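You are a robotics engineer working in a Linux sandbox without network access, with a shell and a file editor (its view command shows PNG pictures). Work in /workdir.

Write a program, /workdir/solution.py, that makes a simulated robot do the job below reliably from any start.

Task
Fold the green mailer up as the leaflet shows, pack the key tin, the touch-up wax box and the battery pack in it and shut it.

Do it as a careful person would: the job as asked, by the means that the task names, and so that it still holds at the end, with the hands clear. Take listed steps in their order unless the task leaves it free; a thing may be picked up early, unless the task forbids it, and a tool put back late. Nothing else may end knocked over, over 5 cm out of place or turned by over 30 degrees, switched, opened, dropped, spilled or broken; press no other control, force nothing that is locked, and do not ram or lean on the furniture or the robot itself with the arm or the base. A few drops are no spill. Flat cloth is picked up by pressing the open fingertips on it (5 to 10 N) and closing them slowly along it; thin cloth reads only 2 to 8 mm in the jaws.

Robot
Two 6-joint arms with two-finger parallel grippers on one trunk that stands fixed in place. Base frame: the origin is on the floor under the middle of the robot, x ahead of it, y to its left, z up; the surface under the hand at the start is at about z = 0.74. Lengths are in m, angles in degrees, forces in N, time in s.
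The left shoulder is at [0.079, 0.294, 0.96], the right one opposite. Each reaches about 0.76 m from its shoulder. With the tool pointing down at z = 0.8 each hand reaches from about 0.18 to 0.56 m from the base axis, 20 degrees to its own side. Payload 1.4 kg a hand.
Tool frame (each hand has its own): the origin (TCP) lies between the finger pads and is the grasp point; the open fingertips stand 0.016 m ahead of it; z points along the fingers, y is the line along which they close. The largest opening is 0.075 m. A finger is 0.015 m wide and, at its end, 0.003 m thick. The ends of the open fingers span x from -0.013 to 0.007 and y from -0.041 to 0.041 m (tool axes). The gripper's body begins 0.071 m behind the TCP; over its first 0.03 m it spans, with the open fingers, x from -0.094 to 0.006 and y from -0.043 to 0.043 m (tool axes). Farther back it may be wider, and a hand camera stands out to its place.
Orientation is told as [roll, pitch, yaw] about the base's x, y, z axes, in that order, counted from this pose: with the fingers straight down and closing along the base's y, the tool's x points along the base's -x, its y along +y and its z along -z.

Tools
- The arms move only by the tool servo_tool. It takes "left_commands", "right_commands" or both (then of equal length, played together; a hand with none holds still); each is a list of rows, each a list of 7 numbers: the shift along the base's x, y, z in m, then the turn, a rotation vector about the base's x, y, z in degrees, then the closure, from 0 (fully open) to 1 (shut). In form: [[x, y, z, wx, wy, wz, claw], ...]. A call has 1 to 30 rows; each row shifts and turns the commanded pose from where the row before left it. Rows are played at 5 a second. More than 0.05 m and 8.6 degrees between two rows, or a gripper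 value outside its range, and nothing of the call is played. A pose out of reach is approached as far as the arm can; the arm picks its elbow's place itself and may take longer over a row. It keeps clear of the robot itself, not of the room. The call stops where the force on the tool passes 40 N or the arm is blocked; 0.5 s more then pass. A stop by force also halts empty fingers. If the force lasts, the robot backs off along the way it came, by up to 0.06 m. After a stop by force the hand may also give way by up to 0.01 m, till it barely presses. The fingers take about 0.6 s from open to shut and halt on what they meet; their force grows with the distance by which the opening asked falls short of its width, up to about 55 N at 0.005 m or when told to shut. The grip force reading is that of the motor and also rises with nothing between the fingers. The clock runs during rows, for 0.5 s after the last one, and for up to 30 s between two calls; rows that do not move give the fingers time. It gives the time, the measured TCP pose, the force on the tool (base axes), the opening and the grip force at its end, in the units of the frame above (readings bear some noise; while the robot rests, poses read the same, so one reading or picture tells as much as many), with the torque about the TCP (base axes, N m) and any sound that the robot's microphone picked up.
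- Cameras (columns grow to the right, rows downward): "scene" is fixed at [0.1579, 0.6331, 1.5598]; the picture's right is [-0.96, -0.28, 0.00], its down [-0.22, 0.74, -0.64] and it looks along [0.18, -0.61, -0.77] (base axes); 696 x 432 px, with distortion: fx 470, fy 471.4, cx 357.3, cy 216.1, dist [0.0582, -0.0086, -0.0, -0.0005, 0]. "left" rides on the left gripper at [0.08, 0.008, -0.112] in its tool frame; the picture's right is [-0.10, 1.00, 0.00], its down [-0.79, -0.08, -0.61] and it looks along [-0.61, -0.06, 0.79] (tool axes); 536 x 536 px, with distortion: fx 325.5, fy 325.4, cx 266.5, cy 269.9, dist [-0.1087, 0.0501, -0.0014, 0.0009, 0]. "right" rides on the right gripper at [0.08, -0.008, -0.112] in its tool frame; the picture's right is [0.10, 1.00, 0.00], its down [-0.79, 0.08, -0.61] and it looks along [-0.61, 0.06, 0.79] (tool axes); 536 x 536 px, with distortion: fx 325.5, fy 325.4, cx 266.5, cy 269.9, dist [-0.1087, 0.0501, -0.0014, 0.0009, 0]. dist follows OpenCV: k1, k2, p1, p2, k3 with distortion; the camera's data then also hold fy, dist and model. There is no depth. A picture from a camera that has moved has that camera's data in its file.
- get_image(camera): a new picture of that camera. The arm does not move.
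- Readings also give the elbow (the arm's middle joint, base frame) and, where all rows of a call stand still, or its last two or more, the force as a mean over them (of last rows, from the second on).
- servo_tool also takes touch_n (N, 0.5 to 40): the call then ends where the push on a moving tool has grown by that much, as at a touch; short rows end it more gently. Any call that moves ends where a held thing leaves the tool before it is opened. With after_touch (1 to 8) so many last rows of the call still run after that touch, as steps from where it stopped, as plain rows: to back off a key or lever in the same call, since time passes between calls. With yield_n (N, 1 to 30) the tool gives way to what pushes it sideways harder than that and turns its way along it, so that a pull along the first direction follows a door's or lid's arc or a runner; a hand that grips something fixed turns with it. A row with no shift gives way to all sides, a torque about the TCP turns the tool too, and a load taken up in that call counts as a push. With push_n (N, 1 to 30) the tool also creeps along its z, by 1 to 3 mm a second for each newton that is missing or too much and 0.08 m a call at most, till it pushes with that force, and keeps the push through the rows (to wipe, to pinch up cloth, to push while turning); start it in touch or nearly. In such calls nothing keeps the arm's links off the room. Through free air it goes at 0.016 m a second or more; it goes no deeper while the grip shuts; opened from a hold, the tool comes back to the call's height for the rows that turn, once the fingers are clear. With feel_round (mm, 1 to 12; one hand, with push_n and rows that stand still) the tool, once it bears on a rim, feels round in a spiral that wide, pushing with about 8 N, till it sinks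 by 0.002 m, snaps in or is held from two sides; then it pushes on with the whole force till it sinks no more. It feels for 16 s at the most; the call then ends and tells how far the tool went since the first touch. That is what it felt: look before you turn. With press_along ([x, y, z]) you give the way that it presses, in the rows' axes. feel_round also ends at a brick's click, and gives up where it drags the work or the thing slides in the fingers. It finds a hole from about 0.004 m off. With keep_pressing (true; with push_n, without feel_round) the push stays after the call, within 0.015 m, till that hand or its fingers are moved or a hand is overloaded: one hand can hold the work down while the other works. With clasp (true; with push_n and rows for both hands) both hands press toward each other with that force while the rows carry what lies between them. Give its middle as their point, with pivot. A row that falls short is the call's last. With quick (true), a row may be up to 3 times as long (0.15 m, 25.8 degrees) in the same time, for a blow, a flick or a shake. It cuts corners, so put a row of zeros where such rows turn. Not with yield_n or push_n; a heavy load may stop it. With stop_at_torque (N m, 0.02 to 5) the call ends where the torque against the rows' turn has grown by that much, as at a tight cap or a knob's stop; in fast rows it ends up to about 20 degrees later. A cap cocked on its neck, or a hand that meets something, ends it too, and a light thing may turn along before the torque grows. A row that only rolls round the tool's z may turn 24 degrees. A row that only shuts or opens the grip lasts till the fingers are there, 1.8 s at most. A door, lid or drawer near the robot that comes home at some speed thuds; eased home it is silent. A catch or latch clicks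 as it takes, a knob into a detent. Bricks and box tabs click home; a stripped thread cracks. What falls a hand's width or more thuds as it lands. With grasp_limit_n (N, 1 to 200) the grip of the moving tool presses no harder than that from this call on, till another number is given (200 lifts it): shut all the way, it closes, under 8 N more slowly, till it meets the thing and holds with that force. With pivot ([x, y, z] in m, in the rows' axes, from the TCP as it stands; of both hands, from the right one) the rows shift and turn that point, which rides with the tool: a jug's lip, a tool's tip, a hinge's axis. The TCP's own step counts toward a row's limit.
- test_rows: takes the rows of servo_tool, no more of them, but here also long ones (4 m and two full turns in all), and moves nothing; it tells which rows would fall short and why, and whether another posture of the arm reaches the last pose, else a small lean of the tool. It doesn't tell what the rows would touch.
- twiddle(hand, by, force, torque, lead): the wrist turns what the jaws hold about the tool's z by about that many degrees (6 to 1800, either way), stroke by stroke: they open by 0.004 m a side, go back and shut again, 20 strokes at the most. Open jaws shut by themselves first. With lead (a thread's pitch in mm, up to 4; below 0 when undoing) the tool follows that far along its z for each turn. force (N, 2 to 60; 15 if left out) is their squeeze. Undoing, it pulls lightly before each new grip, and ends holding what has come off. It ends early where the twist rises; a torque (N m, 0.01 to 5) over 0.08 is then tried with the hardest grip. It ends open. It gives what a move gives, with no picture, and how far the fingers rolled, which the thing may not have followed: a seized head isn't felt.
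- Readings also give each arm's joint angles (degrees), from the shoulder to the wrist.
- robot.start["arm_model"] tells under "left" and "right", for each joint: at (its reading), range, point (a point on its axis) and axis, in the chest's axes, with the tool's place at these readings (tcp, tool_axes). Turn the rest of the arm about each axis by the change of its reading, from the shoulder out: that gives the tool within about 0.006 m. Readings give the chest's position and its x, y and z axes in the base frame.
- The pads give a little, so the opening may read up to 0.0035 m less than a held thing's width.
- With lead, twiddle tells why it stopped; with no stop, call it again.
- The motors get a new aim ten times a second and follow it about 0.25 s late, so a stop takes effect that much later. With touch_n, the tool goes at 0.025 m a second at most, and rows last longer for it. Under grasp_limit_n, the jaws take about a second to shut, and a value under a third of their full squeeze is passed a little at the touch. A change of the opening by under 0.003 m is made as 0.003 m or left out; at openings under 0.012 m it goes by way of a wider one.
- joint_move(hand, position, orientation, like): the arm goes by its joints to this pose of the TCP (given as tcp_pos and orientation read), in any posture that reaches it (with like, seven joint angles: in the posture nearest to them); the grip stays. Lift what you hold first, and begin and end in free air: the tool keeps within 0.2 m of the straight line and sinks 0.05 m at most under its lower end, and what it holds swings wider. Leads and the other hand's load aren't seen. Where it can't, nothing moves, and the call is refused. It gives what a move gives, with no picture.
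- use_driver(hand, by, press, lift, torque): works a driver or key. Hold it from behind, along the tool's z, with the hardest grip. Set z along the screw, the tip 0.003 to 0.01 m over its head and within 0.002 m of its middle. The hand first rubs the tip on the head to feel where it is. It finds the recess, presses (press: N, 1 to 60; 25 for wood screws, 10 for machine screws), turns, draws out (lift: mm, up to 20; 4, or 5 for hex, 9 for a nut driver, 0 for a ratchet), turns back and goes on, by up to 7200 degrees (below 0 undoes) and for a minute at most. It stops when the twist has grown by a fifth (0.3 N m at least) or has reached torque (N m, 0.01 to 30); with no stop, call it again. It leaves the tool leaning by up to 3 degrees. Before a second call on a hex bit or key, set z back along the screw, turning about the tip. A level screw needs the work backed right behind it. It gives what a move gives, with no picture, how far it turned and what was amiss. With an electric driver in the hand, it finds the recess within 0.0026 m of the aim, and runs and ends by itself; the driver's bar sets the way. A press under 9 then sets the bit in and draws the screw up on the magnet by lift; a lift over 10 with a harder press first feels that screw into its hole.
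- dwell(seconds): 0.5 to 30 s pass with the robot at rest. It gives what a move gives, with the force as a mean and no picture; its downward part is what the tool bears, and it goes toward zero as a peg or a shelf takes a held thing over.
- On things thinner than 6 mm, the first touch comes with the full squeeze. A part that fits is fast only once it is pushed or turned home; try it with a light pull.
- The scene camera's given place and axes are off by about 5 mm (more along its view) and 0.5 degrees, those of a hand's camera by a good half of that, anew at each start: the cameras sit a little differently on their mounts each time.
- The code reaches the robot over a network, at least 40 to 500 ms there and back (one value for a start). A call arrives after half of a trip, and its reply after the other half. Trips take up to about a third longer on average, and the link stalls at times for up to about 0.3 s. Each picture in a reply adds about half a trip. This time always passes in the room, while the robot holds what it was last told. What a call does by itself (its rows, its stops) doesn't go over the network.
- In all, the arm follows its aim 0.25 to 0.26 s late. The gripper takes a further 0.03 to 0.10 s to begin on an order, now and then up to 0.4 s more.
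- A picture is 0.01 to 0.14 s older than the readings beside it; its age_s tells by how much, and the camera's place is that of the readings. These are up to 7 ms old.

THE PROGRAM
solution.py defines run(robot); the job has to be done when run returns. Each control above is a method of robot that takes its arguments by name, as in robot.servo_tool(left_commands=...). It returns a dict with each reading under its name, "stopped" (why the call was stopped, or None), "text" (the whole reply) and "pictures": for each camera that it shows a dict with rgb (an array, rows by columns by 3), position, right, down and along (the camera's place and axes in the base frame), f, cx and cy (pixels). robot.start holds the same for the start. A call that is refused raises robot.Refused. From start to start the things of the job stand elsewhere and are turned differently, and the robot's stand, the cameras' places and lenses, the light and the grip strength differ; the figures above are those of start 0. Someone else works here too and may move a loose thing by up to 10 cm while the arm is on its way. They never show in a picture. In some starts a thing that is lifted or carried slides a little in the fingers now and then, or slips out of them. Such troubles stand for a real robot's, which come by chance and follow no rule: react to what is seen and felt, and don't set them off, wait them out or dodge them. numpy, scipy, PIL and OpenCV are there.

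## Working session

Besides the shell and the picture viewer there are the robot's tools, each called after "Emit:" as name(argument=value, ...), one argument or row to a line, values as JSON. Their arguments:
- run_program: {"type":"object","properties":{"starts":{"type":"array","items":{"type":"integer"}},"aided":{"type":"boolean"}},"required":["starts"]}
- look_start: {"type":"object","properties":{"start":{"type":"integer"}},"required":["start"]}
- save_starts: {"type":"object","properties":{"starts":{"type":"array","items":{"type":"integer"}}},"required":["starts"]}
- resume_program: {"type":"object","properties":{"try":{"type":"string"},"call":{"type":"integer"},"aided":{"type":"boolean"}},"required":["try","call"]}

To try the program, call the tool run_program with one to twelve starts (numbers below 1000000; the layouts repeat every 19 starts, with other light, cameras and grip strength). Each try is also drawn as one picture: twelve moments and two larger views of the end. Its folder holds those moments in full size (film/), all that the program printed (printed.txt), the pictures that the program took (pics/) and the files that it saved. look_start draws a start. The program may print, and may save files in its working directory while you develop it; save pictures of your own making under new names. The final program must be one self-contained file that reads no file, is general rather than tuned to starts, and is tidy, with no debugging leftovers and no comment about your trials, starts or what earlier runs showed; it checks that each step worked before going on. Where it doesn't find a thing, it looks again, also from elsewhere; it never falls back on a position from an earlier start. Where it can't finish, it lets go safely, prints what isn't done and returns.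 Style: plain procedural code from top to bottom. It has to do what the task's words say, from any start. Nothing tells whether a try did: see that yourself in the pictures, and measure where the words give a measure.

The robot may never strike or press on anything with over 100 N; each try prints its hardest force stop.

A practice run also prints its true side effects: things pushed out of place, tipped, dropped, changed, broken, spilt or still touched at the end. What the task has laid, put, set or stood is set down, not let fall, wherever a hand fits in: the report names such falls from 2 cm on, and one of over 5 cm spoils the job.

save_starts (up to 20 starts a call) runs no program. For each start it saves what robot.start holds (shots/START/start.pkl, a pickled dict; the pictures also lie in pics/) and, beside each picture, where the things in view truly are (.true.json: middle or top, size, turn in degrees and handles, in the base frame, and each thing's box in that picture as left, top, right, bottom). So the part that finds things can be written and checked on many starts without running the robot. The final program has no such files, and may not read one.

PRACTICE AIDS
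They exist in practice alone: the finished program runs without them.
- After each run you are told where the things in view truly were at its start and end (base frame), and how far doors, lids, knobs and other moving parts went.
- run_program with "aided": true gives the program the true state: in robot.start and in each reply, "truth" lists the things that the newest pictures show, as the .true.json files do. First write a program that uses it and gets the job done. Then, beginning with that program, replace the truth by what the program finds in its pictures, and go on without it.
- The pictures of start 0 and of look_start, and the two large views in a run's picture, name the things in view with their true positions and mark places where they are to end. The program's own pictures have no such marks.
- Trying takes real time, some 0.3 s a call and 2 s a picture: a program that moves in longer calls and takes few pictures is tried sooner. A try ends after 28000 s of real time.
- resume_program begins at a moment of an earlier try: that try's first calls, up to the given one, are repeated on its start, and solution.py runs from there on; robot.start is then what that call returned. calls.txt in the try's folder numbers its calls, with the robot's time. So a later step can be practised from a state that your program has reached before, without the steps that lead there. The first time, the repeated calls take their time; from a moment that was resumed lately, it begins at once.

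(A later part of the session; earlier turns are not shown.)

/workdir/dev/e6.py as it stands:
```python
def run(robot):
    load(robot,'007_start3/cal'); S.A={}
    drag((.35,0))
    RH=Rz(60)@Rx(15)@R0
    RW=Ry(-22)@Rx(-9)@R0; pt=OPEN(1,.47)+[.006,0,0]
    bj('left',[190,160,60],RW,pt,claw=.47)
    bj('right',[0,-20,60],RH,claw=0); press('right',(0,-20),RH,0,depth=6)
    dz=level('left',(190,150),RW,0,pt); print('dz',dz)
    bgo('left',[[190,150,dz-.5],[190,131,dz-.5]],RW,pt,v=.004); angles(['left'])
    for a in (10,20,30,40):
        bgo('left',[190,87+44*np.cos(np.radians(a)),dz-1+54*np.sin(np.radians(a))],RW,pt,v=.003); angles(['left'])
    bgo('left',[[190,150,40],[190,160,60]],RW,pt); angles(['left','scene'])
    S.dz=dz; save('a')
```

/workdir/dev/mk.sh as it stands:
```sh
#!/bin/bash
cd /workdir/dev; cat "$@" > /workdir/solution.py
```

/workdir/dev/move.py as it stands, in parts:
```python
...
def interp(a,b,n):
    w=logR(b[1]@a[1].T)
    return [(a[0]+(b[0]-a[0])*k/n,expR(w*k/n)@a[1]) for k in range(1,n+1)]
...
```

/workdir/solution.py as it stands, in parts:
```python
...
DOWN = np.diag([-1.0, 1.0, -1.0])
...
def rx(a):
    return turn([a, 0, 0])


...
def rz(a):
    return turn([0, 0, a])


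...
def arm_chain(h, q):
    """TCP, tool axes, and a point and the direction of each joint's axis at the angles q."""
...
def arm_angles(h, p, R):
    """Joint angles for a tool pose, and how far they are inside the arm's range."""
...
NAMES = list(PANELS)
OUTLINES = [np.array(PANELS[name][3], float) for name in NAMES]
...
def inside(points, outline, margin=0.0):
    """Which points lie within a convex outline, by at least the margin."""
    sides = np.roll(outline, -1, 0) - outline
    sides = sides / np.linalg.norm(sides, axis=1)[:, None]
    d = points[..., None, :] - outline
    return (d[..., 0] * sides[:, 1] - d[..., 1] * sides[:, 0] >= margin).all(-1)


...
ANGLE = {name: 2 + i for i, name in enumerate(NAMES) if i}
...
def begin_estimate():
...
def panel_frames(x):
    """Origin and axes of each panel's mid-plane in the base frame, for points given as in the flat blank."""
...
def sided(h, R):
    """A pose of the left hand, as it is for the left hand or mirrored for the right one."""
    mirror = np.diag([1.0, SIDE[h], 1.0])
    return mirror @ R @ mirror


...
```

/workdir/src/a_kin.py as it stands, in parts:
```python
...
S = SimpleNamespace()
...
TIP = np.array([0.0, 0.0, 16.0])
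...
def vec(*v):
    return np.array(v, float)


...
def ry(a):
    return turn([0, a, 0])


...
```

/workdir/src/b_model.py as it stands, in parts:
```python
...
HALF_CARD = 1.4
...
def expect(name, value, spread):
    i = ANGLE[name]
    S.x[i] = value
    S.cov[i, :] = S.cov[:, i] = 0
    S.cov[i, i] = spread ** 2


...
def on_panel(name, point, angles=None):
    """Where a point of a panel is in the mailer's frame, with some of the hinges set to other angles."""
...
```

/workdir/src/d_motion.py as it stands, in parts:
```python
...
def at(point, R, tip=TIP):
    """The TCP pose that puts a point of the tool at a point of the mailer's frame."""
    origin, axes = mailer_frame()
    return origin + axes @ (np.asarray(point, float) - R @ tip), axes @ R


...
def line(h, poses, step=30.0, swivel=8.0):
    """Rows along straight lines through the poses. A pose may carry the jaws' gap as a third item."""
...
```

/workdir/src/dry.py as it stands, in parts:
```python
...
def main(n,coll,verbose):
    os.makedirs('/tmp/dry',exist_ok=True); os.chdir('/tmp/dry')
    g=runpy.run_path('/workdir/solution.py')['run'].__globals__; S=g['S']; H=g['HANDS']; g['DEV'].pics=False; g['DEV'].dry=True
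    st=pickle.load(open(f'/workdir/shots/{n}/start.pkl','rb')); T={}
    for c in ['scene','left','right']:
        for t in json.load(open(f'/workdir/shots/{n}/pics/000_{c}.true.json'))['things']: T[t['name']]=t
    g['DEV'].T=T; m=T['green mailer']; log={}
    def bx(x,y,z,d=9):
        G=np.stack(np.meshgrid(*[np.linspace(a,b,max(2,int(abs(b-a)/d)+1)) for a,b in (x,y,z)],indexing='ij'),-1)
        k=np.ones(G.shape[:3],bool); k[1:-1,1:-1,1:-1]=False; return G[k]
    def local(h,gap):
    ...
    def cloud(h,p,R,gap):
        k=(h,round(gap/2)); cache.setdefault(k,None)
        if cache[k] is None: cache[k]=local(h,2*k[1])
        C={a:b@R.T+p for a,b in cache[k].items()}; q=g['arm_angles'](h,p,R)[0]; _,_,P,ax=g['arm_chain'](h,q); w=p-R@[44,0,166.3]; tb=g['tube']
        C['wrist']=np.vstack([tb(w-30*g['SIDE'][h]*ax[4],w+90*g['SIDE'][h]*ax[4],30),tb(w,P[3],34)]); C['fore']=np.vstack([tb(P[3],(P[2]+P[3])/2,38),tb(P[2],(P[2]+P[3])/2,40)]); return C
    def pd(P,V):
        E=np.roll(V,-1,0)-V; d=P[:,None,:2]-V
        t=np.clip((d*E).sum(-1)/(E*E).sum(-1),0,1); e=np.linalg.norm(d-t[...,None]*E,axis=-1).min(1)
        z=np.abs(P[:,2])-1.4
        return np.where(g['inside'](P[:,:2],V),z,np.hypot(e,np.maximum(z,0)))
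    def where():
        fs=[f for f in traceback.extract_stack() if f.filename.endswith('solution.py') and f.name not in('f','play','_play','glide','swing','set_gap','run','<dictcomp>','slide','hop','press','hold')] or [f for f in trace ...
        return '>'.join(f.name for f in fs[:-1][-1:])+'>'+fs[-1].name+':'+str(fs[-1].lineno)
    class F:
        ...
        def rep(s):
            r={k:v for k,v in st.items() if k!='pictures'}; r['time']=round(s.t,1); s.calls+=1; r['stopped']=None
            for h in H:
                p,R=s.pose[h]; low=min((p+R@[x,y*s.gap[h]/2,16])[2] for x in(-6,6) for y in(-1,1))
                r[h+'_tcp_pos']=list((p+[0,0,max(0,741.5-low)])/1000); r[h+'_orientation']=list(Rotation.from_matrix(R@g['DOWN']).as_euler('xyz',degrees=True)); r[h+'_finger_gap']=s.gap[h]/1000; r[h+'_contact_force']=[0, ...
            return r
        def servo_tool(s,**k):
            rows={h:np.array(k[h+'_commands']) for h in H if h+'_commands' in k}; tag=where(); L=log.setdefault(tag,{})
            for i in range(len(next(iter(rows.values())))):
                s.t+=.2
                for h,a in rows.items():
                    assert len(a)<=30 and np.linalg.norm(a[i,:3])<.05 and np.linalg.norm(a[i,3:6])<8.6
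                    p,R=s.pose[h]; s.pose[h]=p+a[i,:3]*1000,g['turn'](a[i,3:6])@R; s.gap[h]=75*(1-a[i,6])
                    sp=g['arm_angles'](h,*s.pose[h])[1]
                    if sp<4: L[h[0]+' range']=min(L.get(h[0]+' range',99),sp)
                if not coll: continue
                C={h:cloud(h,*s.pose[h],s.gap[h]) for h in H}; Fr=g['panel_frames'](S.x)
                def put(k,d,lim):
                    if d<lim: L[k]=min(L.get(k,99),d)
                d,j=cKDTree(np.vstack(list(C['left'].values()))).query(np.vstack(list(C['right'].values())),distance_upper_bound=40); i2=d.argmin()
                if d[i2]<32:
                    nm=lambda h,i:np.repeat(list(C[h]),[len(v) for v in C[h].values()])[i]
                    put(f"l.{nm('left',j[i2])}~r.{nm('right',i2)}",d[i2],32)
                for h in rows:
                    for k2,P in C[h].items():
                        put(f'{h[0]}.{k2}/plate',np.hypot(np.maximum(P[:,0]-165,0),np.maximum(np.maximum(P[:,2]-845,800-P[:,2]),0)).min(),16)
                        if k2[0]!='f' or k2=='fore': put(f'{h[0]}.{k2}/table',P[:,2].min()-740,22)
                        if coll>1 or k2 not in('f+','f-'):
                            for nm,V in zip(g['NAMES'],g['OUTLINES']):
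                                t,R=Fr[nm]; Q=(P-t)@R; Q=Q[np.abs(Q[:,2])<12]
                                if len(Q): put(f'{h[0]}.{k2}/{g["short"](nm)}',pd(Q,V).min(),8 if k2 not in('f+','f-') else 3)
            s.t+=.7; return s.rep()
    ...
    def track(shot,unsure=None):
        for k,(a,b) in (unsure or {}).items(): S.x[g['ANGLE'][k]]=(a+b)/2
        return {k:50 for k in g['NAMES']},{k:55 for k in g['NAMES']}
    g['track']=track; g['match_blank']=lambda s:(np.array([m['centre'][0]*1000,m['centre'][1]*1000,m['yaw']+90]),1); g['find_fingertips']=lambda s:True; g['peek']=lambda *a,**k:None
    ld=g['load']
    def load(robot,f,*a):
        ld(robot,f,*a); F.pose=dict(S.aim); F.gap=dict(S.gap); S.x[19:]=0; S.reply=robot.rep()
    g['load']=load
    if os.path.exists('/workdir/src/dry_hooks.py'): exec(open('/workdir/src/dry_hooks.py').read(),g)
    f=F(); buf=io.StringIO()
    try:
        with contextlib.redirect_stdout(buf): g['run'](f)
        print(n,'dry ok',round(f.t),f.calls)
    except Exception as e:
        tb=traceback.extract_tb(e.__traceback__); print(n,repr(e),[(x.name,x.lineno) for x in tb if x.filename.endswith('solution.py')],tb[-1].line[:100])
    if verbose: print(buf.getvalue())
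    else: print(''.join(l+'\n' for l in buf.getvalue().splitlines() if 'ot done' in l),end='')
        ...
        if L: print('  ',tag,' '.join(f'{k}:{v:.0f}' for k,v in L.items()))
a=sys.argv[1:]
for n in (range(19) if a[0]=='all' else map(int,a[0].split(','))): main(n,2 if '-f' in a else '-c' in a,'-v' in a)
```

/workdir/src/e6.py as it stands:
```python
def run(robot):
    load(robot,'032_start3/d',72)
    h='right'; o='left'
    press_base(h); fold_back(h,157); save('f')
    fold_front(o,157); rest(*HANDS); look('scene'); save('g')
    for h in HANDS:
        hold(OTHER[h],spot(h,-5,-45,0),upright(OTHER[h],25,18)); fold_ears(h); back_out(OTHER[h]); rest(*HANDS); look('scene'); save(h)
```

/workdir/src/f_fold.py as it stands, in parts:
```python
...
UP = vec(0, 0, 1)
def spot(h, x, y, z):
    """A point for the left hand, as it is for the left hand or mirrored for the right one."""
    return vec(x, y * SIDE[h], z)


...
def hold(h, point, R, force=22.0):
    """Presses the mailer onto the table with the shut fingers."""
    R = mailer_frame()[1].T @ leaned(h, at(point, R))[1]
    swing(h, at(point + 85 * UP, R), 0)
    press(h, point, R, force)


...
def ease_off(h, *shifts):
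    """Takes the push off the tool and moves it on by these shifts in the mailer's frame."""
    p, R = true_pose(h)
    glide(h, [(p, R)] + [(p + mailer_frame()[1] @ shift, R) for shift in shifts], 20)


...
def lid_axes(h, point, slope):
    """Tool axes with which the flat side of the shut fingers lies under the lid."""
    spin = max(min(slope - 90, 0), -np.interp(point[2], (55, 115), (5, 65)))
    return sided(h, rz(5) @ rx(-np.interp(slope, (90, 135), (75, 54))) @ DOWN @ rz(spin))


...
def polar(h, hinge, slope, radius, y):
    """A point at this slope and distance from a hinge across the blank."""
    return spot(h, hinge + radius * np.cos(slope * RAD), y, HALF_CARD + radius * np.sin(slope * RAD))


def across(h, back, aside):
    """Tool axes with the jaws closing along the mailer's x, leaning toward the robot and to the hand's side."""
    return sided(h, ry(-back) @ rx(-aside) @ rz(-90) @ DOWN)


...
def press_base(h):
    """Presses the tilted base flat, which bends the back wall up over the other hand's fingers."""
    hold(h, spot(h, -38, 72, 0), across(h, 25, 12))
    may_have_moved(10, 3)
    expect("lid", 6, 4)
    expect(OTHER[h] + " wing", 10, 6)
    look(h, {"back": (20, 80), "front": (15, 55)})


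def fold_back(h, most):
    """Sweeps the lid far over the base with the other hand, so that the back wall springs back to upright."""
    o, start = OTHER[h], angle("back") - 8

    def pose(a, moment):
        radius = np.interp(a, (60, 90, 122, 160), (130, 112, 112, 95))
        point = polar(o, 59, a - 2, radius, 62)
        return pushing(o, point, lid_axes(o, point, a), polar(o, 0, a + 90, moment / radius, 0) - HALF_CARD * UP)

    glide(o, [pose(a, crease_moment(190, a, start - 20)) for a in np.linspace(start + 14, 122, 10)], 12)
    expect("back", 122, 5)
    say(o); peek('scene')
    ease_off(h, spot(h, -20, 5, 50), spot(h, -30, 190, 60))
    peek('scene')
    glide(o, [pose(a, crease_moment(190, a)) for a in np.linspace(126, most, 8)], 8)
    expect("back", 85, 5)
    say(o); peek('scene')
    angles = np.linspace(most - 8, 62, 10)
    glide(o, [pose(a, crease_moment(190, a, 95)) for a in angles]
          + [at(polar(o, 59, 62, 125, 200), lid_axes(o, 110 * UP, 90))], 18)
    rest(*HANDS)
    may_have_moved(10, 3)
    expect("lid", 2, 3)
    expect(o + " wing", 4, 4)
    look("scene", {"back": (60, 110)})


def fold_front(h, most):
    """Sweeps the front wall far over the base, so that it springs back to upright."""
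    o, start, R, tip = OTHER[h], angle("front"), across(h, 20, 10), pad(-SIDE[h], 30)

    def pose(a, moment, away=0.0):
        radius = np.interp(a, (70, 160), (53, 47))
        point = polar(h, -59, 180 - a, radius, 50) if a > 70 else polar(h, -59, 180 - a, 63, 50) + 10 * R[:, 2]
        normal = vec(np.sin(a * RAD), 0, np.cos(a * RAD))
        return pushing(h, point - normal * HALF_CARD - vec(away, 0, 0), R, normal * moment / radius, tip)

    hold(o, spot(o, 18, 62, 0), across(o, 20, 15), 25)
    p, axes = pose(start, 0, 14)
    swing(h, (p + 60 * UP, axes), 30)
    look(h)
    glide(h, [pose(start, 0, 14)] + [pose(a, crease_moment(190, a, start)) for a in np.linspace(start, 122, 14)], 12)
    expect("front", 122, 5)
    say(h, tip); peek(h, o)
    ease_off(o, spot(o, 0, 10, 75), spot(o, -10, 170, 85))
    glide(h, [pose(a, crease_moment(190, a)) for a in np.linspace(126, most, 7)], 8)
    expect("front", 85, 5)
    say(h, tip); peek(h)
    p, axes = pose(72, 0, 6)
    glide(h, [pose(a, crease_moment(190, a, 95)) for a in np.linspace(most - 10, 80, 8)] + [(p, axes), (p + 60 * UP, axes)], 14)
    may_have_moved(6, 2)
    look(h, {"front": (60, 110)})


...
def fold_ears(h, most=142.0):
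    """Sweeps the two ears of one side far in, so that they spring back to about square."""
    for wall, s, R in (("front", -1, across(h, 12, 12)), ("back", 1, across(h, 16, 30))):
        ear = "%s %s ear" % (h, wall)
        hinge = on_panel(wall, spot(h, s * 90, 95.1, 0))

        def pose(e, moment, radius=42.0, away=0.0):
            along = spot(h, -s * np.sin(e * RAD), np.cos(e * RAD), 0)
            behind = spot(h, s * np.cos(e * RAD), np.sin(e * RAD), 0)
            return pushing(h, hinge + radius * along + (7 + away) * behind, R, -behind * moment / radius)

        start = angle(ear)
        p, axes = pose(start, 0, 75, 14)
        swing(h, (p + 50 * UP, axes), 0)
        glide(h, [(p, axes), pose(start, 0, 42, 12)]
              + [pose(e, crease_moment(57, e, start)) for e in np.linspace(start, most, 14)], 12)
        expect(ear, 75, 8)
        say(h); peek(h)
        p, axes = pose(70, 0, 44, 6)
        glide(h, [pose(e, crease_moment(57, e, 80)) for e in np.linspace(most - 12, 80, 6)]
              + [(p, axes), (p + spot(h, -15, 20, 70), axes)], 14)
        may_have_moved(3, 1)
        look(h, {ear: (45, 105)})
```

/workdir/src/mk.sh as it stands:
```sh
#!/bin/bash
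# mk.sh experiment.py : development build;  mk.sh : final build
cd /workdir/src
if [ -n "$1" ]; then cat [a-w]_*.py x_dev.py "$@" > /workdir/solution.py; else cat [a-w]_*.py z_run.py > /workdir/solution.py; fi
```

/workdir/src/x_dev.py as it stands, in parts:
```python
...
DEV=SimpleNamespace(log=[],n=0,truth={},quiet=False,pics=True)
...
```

```bash
cd /workdir/src; cat > dry_hooks.py <<'E'
import sys as _sys
DEV.marks=[]
def pushing(h,point,R,force,tip=TIP):
    p=at(point,R,tip); L=_sys._getframe(1).f_locals; fn=_sys._getframe(2).f_code.co_qualname.split('.')[0]
    ang={'fold_back':lambda:{'back':L['a']},'fold_front':lambda:{'front':L['a']},'fold_ears':lambda:{_sys._getframe(4).f_locals['ear']:L['e']}}.get(fn)
    if 'angles' in L and isinstance(L['angles'],dict): DEV.marks.append((h,p[0],dict(L['angles'])))
    elif ang and np.linalg.norm(force)>0: DEV.marks.append((h,p[0],ang()))
    return p
E
python3 - <<'E'
s=open('dry.py').read()
s=s.replace("20*(low<741.5)","20*(low<747.5)")
s=s.replace("Fr=g['panel_frames'](S.x)","x=S.x.copy()\n                for h in H:\n                    near=[(np.linalg.norm(p-s.pose[h][0]),k) for k,(hh,p,a) in enumerate(g['DEV'].marks) if hh==h]\n                    if near and min(near)[0]<10:\n                        for nm,v in g['DEV'].marks[min(near)[1]][2].items(): x[g['ANGLE'][nm]]=v\n                Fr=g['panel_frames'](x)")
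s=s.replace("+':'+str(fs[-1].lineno)","+'['+fs[-1].line[:34]+']'")
open('dry.py','w').write(s)
s=open('dry_hooks.py').read()
s=s.replace("{_sys._getframe(4).f_locals['ear']:L['e']}","{L2['ear']:L['e']}").replace("L=_sys._getframe(1).f_locals;","L=_sys._getframe(1).f_locals; L2=_sys._getframe(2).f_locals;")
open('dry_hooks.py','w').write(s)
E
python3 dry.py 3 -c
```

```text
3 dry ok 112 36
   >fold_back[glide(o, [pose(a, crease_moment(19] l.body/Lwin:2
   fold_back>ease_off[glide(h, [(p, R)] + [(p + mailer_f] r.body/lid:4 r.body/flap:-1 r.wrist/flap:-1 r.body/Rwin:6
   >fold_front[swing(h, (p + 60 * UP, axes), 30)] l.body~r.wrist:31
   >fold_front[glide(h, [pose(start, 0, 14)] + [p] l.wrist~r.fore:28 l.f+~r.body:2 l.body~r.body:4 l.body~r.wrist:6 l.f-~r.body:2
   fold_front>ease_off[glide(h, [(p, R)] + [(p + mailer_f] l.f-~r.body:2 l.body~r.body:1 l.f+~r.body:2 l.body~r.f+:1
   >run[hold(OTHER[h],spot(h,-5,-45,0),upr] l.body/Lfe:5
   >fold_ears[glide(h, [(p, axes), pose(start, 0] l.wrist~r.wrist:27 l.body/Lwin:-1 l.wrist/flap:7 r.body/Rwin:-1 r.wrist/flap:7
   >fold_ears[glide(h, [pose(e, crease_moment(57] l.wrist~r.wrist:29
   >back_out[glide(h, [(p + 2 * UP, R), (p + 10] l.body/Lfe:7
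```

```bash
cd /workdir/src; python3 - <<'E'
s=open('dry.py').read()
s=s.replace("                    if d<lim: L[k]=min(L.get(k,99),d)","                    if d<lim:\n                        if d<L.get(k,99)-.5: snaps[tag+' '+k]=(C,Fr)\n                        L[k]=min(L.get(k,99),d)")
s=s.replace("log={}\n","log={}; snaps={}\n",1)
s=s.replace("a=sys.argv[1:]\n",'''    want=[x[2:] for x in sys.argv if x.startswith('-p')]
    if want:
        import cv2,re; rows=[]
        for w in want:
            k=[k for k in snaps if re.search(w,k)][0]; C,Fr=snaps[k]; o,A=g['mailer_frame'](); views=[]
            for ax,c in (((1,0),(0,-10)),((0,2),(-10,140)),((1,2),(0,140))):
                im=np.full((330,480,3),255,np.uint8); sg=-1 if ax[0]==1 else 1
                px=lambda P:np.rint(np.c_[240+sg*(((P-o)@A)[:,ax[0]]-c[0]),165-(((P-o)@A)[:,ax[1]]-c[1])]).astype(np.int32)
                for nm,V in zip(g['NAMES'],g['OUTLINES']): cv2.polylines(im,[px(Fr[nm][0]+V@Fr[nm][1][:,:2].T)],True,(0,150,0),1)
                for h in H:
                    for part,P in C[h].items():
                        for Q in ([P] if part not in('body','wrist') else [P[:-144],P[-144:]] if part=='body' else [P[:60],P[60:]]): cv2.polylines(im,[cv2.convexHull(px(Q))],True,(200,0,0) if h=='left' else (0,0,200),1)
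                cv2.putText(im,k[-40:] if not views else 'XYZ'[ax[0]]+'XYZ'[ax[1]],(3,12),0,.45,(0,0,0)); views.append(im)
            rows.append(np.hstack(views))
        cv2.imwrite('/workdir/v/a.png',np.vstack(rows))
a=sys.argv[1:]
''')
open('dry.py','w').write(s)
E
python3 dry.py 3 -c '-pease_off.*r.wrist/flap' '-pfold_front.*l.body~r.body' '-pfold_ears.*l.body/Lwin' >/dev/null
```

```text
(no output)
```

View /workdir/v/a.png

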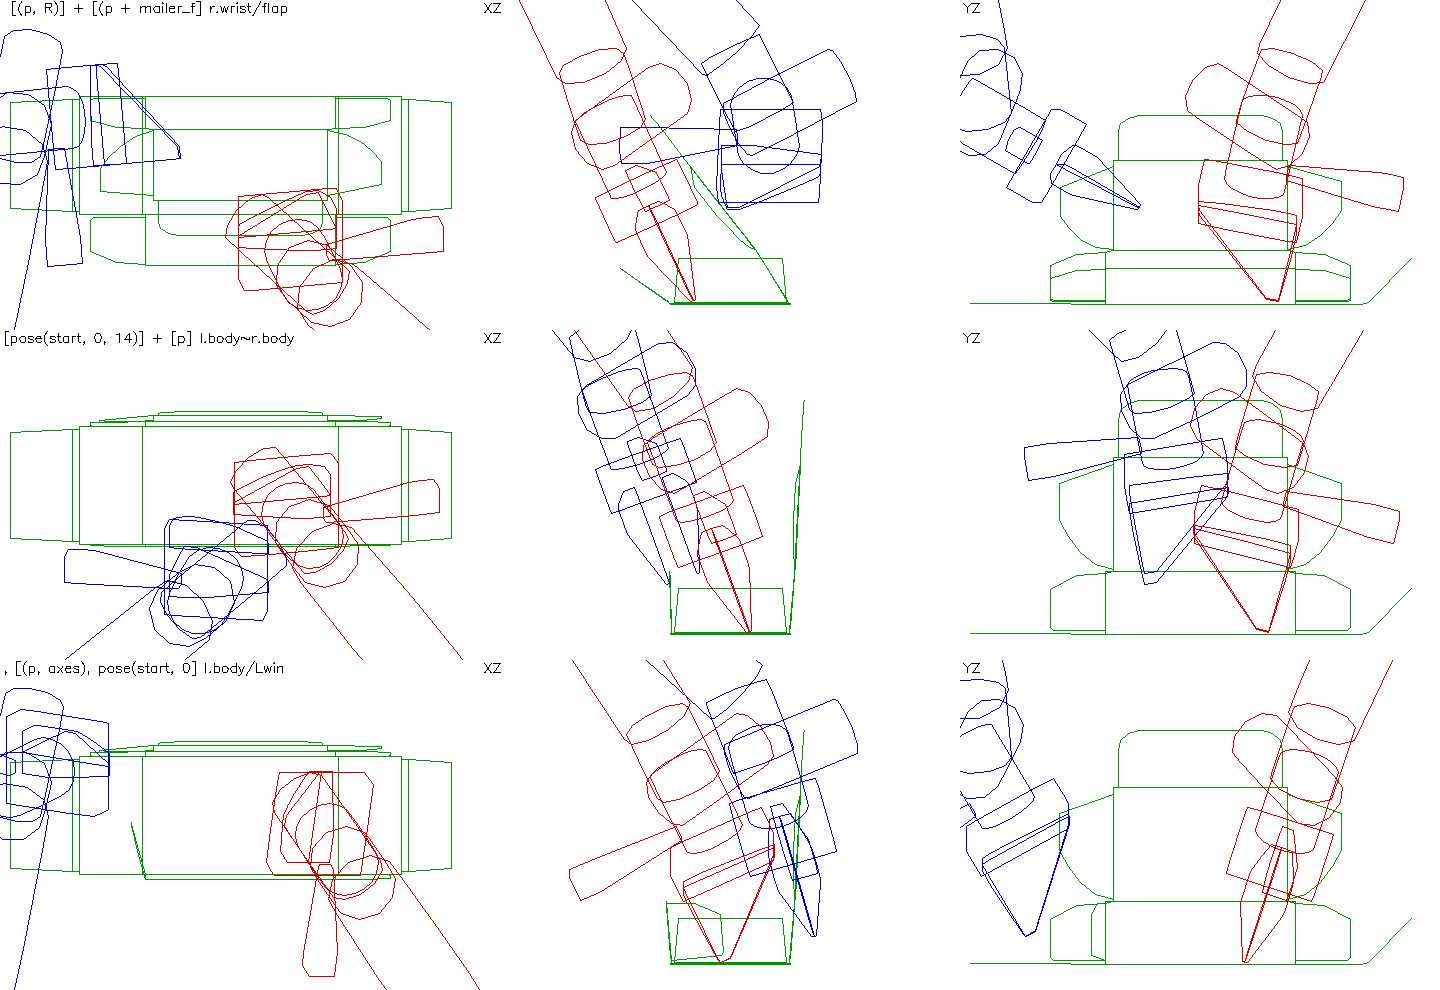

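```bash
cd /workdir/src; python3 - <<'E'
s=open('f_fold.py').read()
s=s.replace("hold(h, spot(h, -38, 72, 0), across(h, 25, 12))","hold(h, spot(h, -38, 76, 0), across(h, 26, 28))")
s=s.replace('''        radius = np.interp(a, (60, 90, 122, 160), (130, 112, 112, 95))
        point = polar(o, 59, a - 2, radius, 62)
        return pushing(o, point, lid_axes(o, point, a), polar(o, 0, a + 90, moment / radius, 0) - HALF_CARD * UP)
''','''        radius = np.interp(a, (60, 95, 112, 160), (130, 120, 112, 95))
        point = polar(o, 59, a - 2, radius, 62)
        force = ry(-a) @ vec(-np.interp(a, (90, 110, 160), (0, 1, 0.35)), 0, 1) * moment / radius
        return pushing(o, point, lid_axes(o, point, a), force)
''').replace("np.linspace(start + 14, 122, 10)","np.linspace(start + 14, 112, 9)").replace('expect("back", 122, 5)','expect("back", 112, 5)').replace("np.linspace(126, most, 8)], 8)\n    expect(\"back\"","np.linspace(116, most, 9)], 8)\n    expect(\"back\"")
s=s.replace("ease_off(h, spot(h, -20, 5, 50), spot(h, -30, 190, 60))","ease_off(h, spot(h, -30, 20, 50), spot(h, -40, 190, 60))")
s=s.replace("across(h, 20, 10), pad","across(h, 20, 33), pad").replace("180 - a, radius, 50)","180 - a, radius, 42)").replace("180 - a, 63, 50)","180 - a, 63, 48)")
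s=s.replace("hold(o, spot(o, 18, 62, 0), across(o, 20, 15), 25)","hold(o, spot(o, 18, 38, 0), across(o, 20, 31), 25)")
s=s.replace('''for wall, s, R in (("front", -1, across(h, 12, 12)), ("back", 1, across(h, 16, 30))):''','''for wall, s, back, aside in (("front", -1, 10, 33), ("back", 1, 20, 51)):''')
s=s.replace("hinge = on_panel(wall, spot(h, s * 90, 95.1, 0))","hinge = on_panel(wall, spot(h, s * 93, 95.1, 0))").replace("radius=42.0, away=0.0","radius=45.0, away=0.0")
s=s.replace("(7 + away) * behind, R, -behind * moment / radius)","(6 + away) * behind, R, -behind * moment / radius)").replace("            return pushing(h, hinge","            R = across(h, back, np.interp(e, (35, 110), (aside, 33)))\n            return pushing(h, hinge").replace("pose(start, 0, 42, 12)","pose(start, 0, 46, 12)")
open('f_fold.py','w').write(s)
E
python3 - <<'E'
s=open('/workdir/src/e6.py').read()
s=s.replace("spot(h,-5,-45,0)","spot(h,0,-40,0)")
open('/workdir/src/e6.py','w').write(s)
E
./mk.sh e6.py; python3 dry.py 3 -c
```

```text
3 dry ok 115 36
   >fold_back[glide(o, [pose(a, crease_moment(19] l.body/Lwin:4
   fold_back>ease_off[glide(h, [(p, R)] + [(p + mailer_f] r.wrist/flap:3
   >fold_front[glide(h, [pose(start, 0, 14)] + [p] l.f+~r.f-:32
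   fold_front>ease_off[glide(h, [(p, R)] + [(p + mailer_f] l.f+~r.f-:32 l.f+~r.body:21 l.f+~r.f+:17 l.body~r.f+:23
   >run[hold(OTHER[h],spot(h,0,-40,0),upri] l.body/Lfe:4
   >back_out[glide(h, [(p + 2 * UP, R), (p + 10] l.body/Lfe:6
```

```bash
cd /workdir/src; sed -i 's/upright(OTHER\[h\],25,18)/upright(OTHER[h],23,10)/' e6.py; sed -i 's/ease_off(o, spot(o, 0, 10, 75), spot(o, -10, 170, 85))/ease_off(o, spot(o, 0, 35, 50), spot(o, -10, 170, 85))/' f_fold.py; ./mk.sh e6.py; python3 dry.py 3 -c
```

```text
3 dry ok 115 36
   >fold_back[glide(o, [pose(a, crease_moment(19] l.body/Lwin:4
   fold_back>ease_off[glide(h, [(p, R)] + [(p + mailer_f] r.wrist/flap:3
   >fold_front[glide(h, [pose(start, 0, 14)] + [p] l.f+~r.f-:32
   fold_front>ease_off[glide(h, [(p, R)] + [(p + mailer_f] l.f+~r.f-:32
   >run[hold(OTHER[h],spot(h,0,-40,0),upri] r.body/flap:3 l.body/flap:3
```

Emit:
resume_program(
  try="032_start3",
  call=72,
  aided=true,
)

```text
start 3: the program crashed; ended at 181 s after 29 calls; force stops 0; side effects: none; picture: runs/033_start3/film.png
truly, at the start (base frame, m): green mailer middle [0.325, -0.006, 0.741], turned -79.0 degrees; key tin middle [0.537, 0.262, 0.748], turned -125.0 degrees; green mailer inside top [0.329, -0.005, 0.743], turned -79.0 degrees; touch-up wax box middle [0.478, -0.2, 0.748], turned 99.0 degrees; battery pack middle [0.559, -0.153, 0.749], turned -157.0 degrees; green mailer left back ear middle [0.39, 0.13, 0.741], turned to 0.0 degrees (shut 90.0, open 0.0); green mailer left wall top middle [0.294, 0.156, 0.741], turned to 0.0 degrees (shut 90.0, open 0.0); green mailer left inner wall middle [0.287, 0.19, 0.741], turned to 0.0 degrees (shut 90.0, open 0.0); green mailer left outer wall middle [0.3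, 0.122, 0.741], turned to -0.0 degrees (shut 90.0, open 0.0); green mailer left lid wing middle [0.481, 0.136, 0.741], turned to 0.0 degrees (shut 90.0, open 0.0); green mailer left front ear middle [0.215, 0.096, 0.741], turned to -0.0 degrees (shut 90.0, open 0.0); green mailer back wall middle [0.414, 0.011, 0.741], turned to -0.0 degrees (shut 90.0, open 0.0); green mailer lid middle [0.501, 0.028, 0.741], turned to -0.0 degrees (shut 90.0, open 0.0); green mailer front wall middle [0.236, -0.023, 0.741], turned to 0.0 degrees (shut 90.0, open 0.0); green mailer tuck flap middle [0.585, 0.044, 0.741], turned to -0.0 degrees (shut 90.0, open 0.0); green mailer right back ear middle [0.435, -0.108, 0.741], turned to 0.0 degrees (shut 90.0, open 0.0)
truly, at the end (base frame, m): green mailer middle [0.295, -0.061, 0.741], turned -52.0 degrees; key tin middle [0.537, 0.262, 0.748], turned -125.0 degrees; green mailer inside top [0.298, -0.058, 0.743], turned -52.0 degrees; touch-up wax box middle [0.479, -0.2, 0.748], turned 98.0 degrees; battery pack middle [0.559, -0.153, 0.749], turned -157.0 degrees; green mailer back wall middle [0.359, -0.01, 0.764], turned to 44.7 degrees (shut 90.0, open 0.0); green mailer left back ear middle [0.283, 0.084, 0.763], turned to 0.1 degrees (shut 90.0, open 0.0); green mailer lid middle [0.408, 0.029, 0.826], turned to 0.2 degrees (shut 90.0, open 0.0); green mailer left outer wall middle [0.214, 0.041, 0.742], turned to 0.0 degrees (shut 90.0, open 0.0); green mailer left lid wing middle [0.339, 0.115, 0.828], turned to 5.2 degrees (shut 90.0, open 0.0); green mailer front wall middle [0.226, -0.115, 0.755], turned to 25.4 degrees (shut 90.0, open 0.0); green mailer left wall top middle [0.193, 0.069, 0.742], turned to -0.0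 degrees (shut 90.0, open 0.0); green mailer left front ear middle [0.152, -0.019, 0.754], turned to 0.1 degrees (shut 90.0, open 0.0); green mailer right back ear middle [0.433, -0.106, 0.762], turned to -1.1 degrees (shut 90.0, open 0.0); green mailer left inner wall middle [0.171, 0.096, 0.742], turned to 0.0 degrees (shut 90.0, open 0.0); green mailer right lid wing middle [0.477, -0.058, 0.827], turned to 0.0 degrees (shut 90.0, open 0.0)
truly, parts that move: green mailer left back ear turns from 90 (shut) to 0 (open) degrees: 0 at the start, 0 to 0.2 on the way, 0.1 at the end; green mailer left wall top turns from 90 (shut) to 0 (open) degrees: 0 at the start, 0 to 0 on the way, -0 at the end; green mailer left inner wall turns from 90 (shut) to 0 (open) degrees: 0 at the start, 0 to 0 on the way, 0 at the end; green mailer left outer wall turns from 90 (shut) to 0 (open) degrees: -0 at the start, -0.3 to 0.3 on the way, 0 at the end; green mailer left lid wing turns from 90 (shut) to 0 (open) degrees: 0 at the start, 0 to 8.9 on the way, 5.2 at the end; green mailer left front ear turns from 90 (shut) to 0 (open) degrees: -0 at the start, -0 to 0.1 on the way, 0.1 at the end; green mailer back wall turns from 90 (shut) to 0 (open) degrees: -0 at the start, -0.6 to 111.1 on the way, 44.7 at the end; green mailer lid turns from 90 (shut) to 0 (open) degrees: -0 at the start, -0 to 7 on the way, 0.2 at the end
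0.0
  TRUE  [0.28, -0.085, 0.748] -44.0 6 back=44 front=25 Lwin=7 Rinn=31 Rtop=2
 #2 s t149 35/259 d[-93.7   8.   -1.9] box[289.   9.  -1.] T[283 -86 45] front=19/25 back=87 Lwin=4/7 Rtop=10/2 Rinn=36/31
SAVED f t 149.0 call 85
   r t156 aim[-23.2 -81.6 -25.7] at[ 12.  -44.6  -0.5] F[-4. -4. 27.] gap0.0
 !! 158.7 stopped in row 11 (left hand): the arm was blocked (arm near the robot {'left hand out of reach, approached as far as the arm can': "row 11 (row 11: the arm would meet the robot's body; short by 0.02 m and 5.0 degrees)"}
 #3 l t159 37/172 d[13.3 21.2  2.4] box[282. -12.  -0.] T[285 -82 44] front=20/25 back=84/45 Lwin=4/7
 !! 160.6 None {'left hand out of reach, approached as far as the arm can': "row 4 (row 4: the arm would meet the robot's body; short by 0.013 m and 2.0 degrees)"}
   l t161 aim[-69.4  84.1  68.9] at[-69.4  84.1  68.9] F[1. 1. 2.] gap30.1
  TRUE  [0.285, -0.082, 0.742] -46.0 0 back=45 front=25 Lwin=7
   l t169 aim[-17.1  63.6   9.8] at[-14.9  64.4  11.9] F[-0. -0.  3.] gap30.1
  TRUE  [0.295, -0.064, 0.749] -51.0 7 back=44 front=25 Lwin=7 Rinn=31 Rtop=2
 !! 172.3 None {'left hand out of reach, approached as far as the arm can': "row 10 (row 10: the arm would meet the robot's body; short by 0.011 m and 0.0 degrees)"}
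 #4 l t172 16/118 d[ 1.5 -3.9 -3.5] box[277.  -5.  -1.] T[294 -64 39] front=85 back=83/44 Lwin=4/7 Rtop=10/2 Rinn=37/31
 #5 s t176 14/166 d[-3.   4.7  0.6] box[274.  -0.  -1.] T[295 -61 38] front=85/25 back=84/45 Rtop=10/2 Rinn=36/31
SAVED g t 175.9 call 99
 !! 180.6 None {'right hand out of reach, approached as far as the arm can': "row 4 (row 4: the arm would meet the robot's body; short by 0.005 m and 0.0 degrees)"}
   r t181 aim[33.7 -9.5 60.5] at[33.7 -9.5 60.5] F[0. 1. 2.] gap0.0
Traceback (most recent call last):
  File "solution.py", line 1086, in run
    hold(OTHER[h],spot(h,0,-40,0),upright(OTHER[h],23,10)); fold_ears(h); back_out(OTHER[h]); rest(*HANDS); look('scene'); save(h)
    ~~~~^^^^^^^^^^^^^^^^^^^^^^^^^^^^^^^^^^^^^^^^^^^^^^^^^^
  File "solution.py", line 774, in hold
    press(h, point, R, force)
    ~~~~~^^^^^^^^^^^^^^^^^^^^
  File "solution.py", line 782, in press
    raise Trouble("the %s hand found nothing to press on" % h)
<run_path>.Trouble: the right hand found nothing to press on
```

```bash
cd /workdir; head -10 runs/033_start3/printed.txt | cut -c1-200; ls runs/033_start3/pics | grep png | tr '\n' ' '
```

```text
   r t122 aim[ -82.7 -108.1  -25.5] at[-32.1 -72.7   9.8] F[ 1.  2. 18.] gap0.0
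 #1 r t122 13/179 d[ 5.6 -1.1 -0. ] box[383.   1.   1.] T[381 18 6] tilt16 front=20/10 back=0/23 Lwin=10/3 Rfe=0/13 Rout=0/14 Rtop=10/2 Rinn=36/32
   l t131 aim[14.3 65.8 93.1] at[18.5 63.8 96.2] F[ 5.  0. -2.] gap0.0
  TRUE  [0.376, 0.014, 0.741] -86.0 0 back=111 front=25 Lwin=8 lid=4 Rinn=32 Rtop=2
  TRUE  [0.304, -0.023, 0.741] -62.0 0 back=61 Lwin=8 Rinn=32 Rtop=2
   l t140 aim[-30.2  70.7  26.9] at[-28.6  69.2  29.7] F[1. 1. 3.] gap0.0
  TRUE  [0.28, -0.085, 0.748] -44.0 6 back=44 front=25 Lwin=7 Rinn=31 Rtop=2
 #2 s t149 35/259 d[-93.7   8.   -1.9] box[289.   9.  -1.] T[283 -86 45] front=19/25 back=87 Lwin=4/7 Rtop=10/2 Rinn=36/31
SAVED f t 149.0 call 85
   r t156 aim[-23.2 -81.6 -25.7] at[ 12.  -44.6  -0.5] F[-4. -4. 27.] gap0.0
094_scene.png 097_right.png 101_scene.png 103_scene.png 105_scene.png 109_scene.png 114_left.png 116_left.png 117_right.png 121_left.png 123_left.png 125_scene.png 
```

```bash
cd /workdir/src; cat > geo.py <<'E'
import runpy,numpy as np,textwrap,re
from scipy.spatial import cKDTree
g=runpy.run_path('/workdir/solution.py')['run'].__globals__; globals().update({k:v for k,v in g.items() if not k.startswith('__')})
_s=open('/workdir/src/dry.py').read(); exec(textwrap.dedent(_s[_s.index('    def bx('):_s.index('    def where')]))
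begin_estimate(); S.x[:3]=390,0,0
def setang(**k):
    for n,v in k.items(): S.x[ANGLE[n.replace('_',' ')]]=v
def clear(C,names,skip=()):
    Fr=panel_frames(S.x); P=np.vstack([v for k,v in C.items() if k not in skip]); best=99,None
    for nm in names:
        t,R=Fr[nm]; Q=(P-t)@R; Q=Q[np.abs(Q[:,2])<25]
        if len(Q): best=min(best,(pd(Q,OUTLINES[NAMES.index(nm)]).min(),nm))
    return best
def plate(C):
    P=np.vstack(list(C.values())); return np.hypot(np.maximum(P[:,0]-165,0),np.maximum(np.maximum(P[:,2]-845,800-P[:,2]),0)).min()
def table(C): return min(v[:,2].min() for k,v in C.items() if k not in('f+','f-'))-740
E
cat > t6.py <<'E'
from geo import *
setang(front=34,right_inner=32); h='right'; out=[]
for X,Y in((-30,50),):
  for yaw in range(-120,61,15):
    for back in range(10,60,5):
      for aside in range(-20,61,10):
        R=sided(h,ry(-back)@rx(-aside)@rz(yaw)@DOWN); p=at(spot(h,X,Y,6),R); q,sp=arm_angles(h,*p)
        if sp<10: continue
        C=cloud(h,*p,0); setang(back=60)
        if table(C)<14 or plate(C)<22 or clear(C,['front','right front ear','right inner'])[0]<3: continue
        P=np.vstack(list(C.values()))-[390+59,0,741.4]; r=np.hypot(P[:,0],P[:,2]); a=np.degrees(np.arctan2(P[:,2],P[:,0])); F=np.c_[r+59,P[:,1]]
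        hit=np.any([inside(F,OUTLINES[NAMES.index(n)],-5) for n in('back','lid','flap','right wing')],0)
        _,_,pts,ax=arm_chain(h,q); tau=np.cross(ax,p[0]+p[1]@TIP-pts)[:,2]
        out.append((a[hit].min().round(),X,Y,yaw,back,aside,round(sp),tau[3:].round()))
for o in sorted(out,key=lambda o:-o[0])[:14]: print(o)
E
python3 t6.py
```

```text
(np.float64(132.0), -30, 50, -75, 45, 20, 31, array([-146.,   59.,  -27.]))
(np.float64(131.0), -30, 50, -90, 45, 0, 49, array([-60., 119., -31.]))
(np.float64(131.0), -30, 50, -90, 45, 10, 38, array([-106.,   94.,  -31.]))
(np.float64(130.0), -30, 50, -105, 40, 0, 50, array([-57., 119., -27.]))
(np.float64(130.0), -30, 50, -105, 40, 10, 39, array([-103.,   95.,  -29.]))
(np.float64(129.0), -30, 50, -60, 50, 10, 37, array([-116.,   82.,  -27.]))
(np.float64(128.0), -30, 50, -120, 20, 50, 26, array([-171.,  -46.,  -29.]))
(np.float64(128.0), -30, 50, -75, 45, 0, 49, array([-61., 111., -30.]))
(np.float64(128.0), -30, 50, -75, 45, 10, 39, array([-106.,   86.,  -29.]))
(np.float64(128.0), -30, 50, -60, 50, 0, 46, array([-71., 108., -29.]))
(np.float64(128.0), -30, 50, 60, 50, 0, 20, array([-154.,   58.,   29.]))
(np.float64(127.0), -30, 50, -120, 35, 20, 32, array([-143.,   64.,  -28.]))
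(np.float64(127.0), -30, 50, -90, 40, 0, 51, array([-54., 112., -28.]))
(np.float64(127.0), -30, 50, -90, 40, 10, 41, array([-99.,  88., -28.]))
```

```bash
cd /workdir; ls; ls src dev; wc -l src/*.py; cat src/mk.sh
```

```text
dev
pics
runs
shots
solution.py
src
start0
v
dev:
base.py
cal0.py
calfit.pkl
dry.py
e1.py
e2.py
e3.py
e4.py
e5.py
e6.py
e7.py
f_fold_pinchlift.py
fit0.py
flat.py
geo.py
kin.py
mk.sh
move.py
ortho.npy
ov.py
rect.py
sheet.py
t.py
tops.py

src:
a_kin.py
b_model.py
c_vision.py
d_motion.py
dry.py
dry_hooks.py
e1.py
e2.py
e3.py
e4.py
e5.py
e6.py
e_find.py
f_fold.py
geo.py
mk.sh
t1.py
t2.py
t3.py
t4.py
t5.py
t6.py
x_dev.py
  123 src/a_kin.py
  138 src/b_model.py
  238 src/c_vision.py
  154 src/d_motion.py
  121 src/dry.py
    8 src/dry_hooks.py
    7 src/e1.py
   10 src/e2.py
   20 src/e3.py
   10 src/e4.py
    9 src/e5.py
    7 src/e6.py
   99 src/e_find.py
  264 src/f_fold.py
   16 src/geo.py
   15 src/t1.py
    8 src/t2.py
   23 src/t3.py
   12 src/t4.py
   16 src/t5.py
   15 src/t6.py
   63 src/x_dev.py
 1376 total
#!/bin/bash
# mk.sh experiment.py : development build;  mk.sh : final build
cd /workdir/src
if [ -n "$1" ]; then cat [a-w]_*.py x_dev.py "$@" > /workdir/solution.py; else cat [a-w]_*.py z_run.py > /workdir/solution.py; fi
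```

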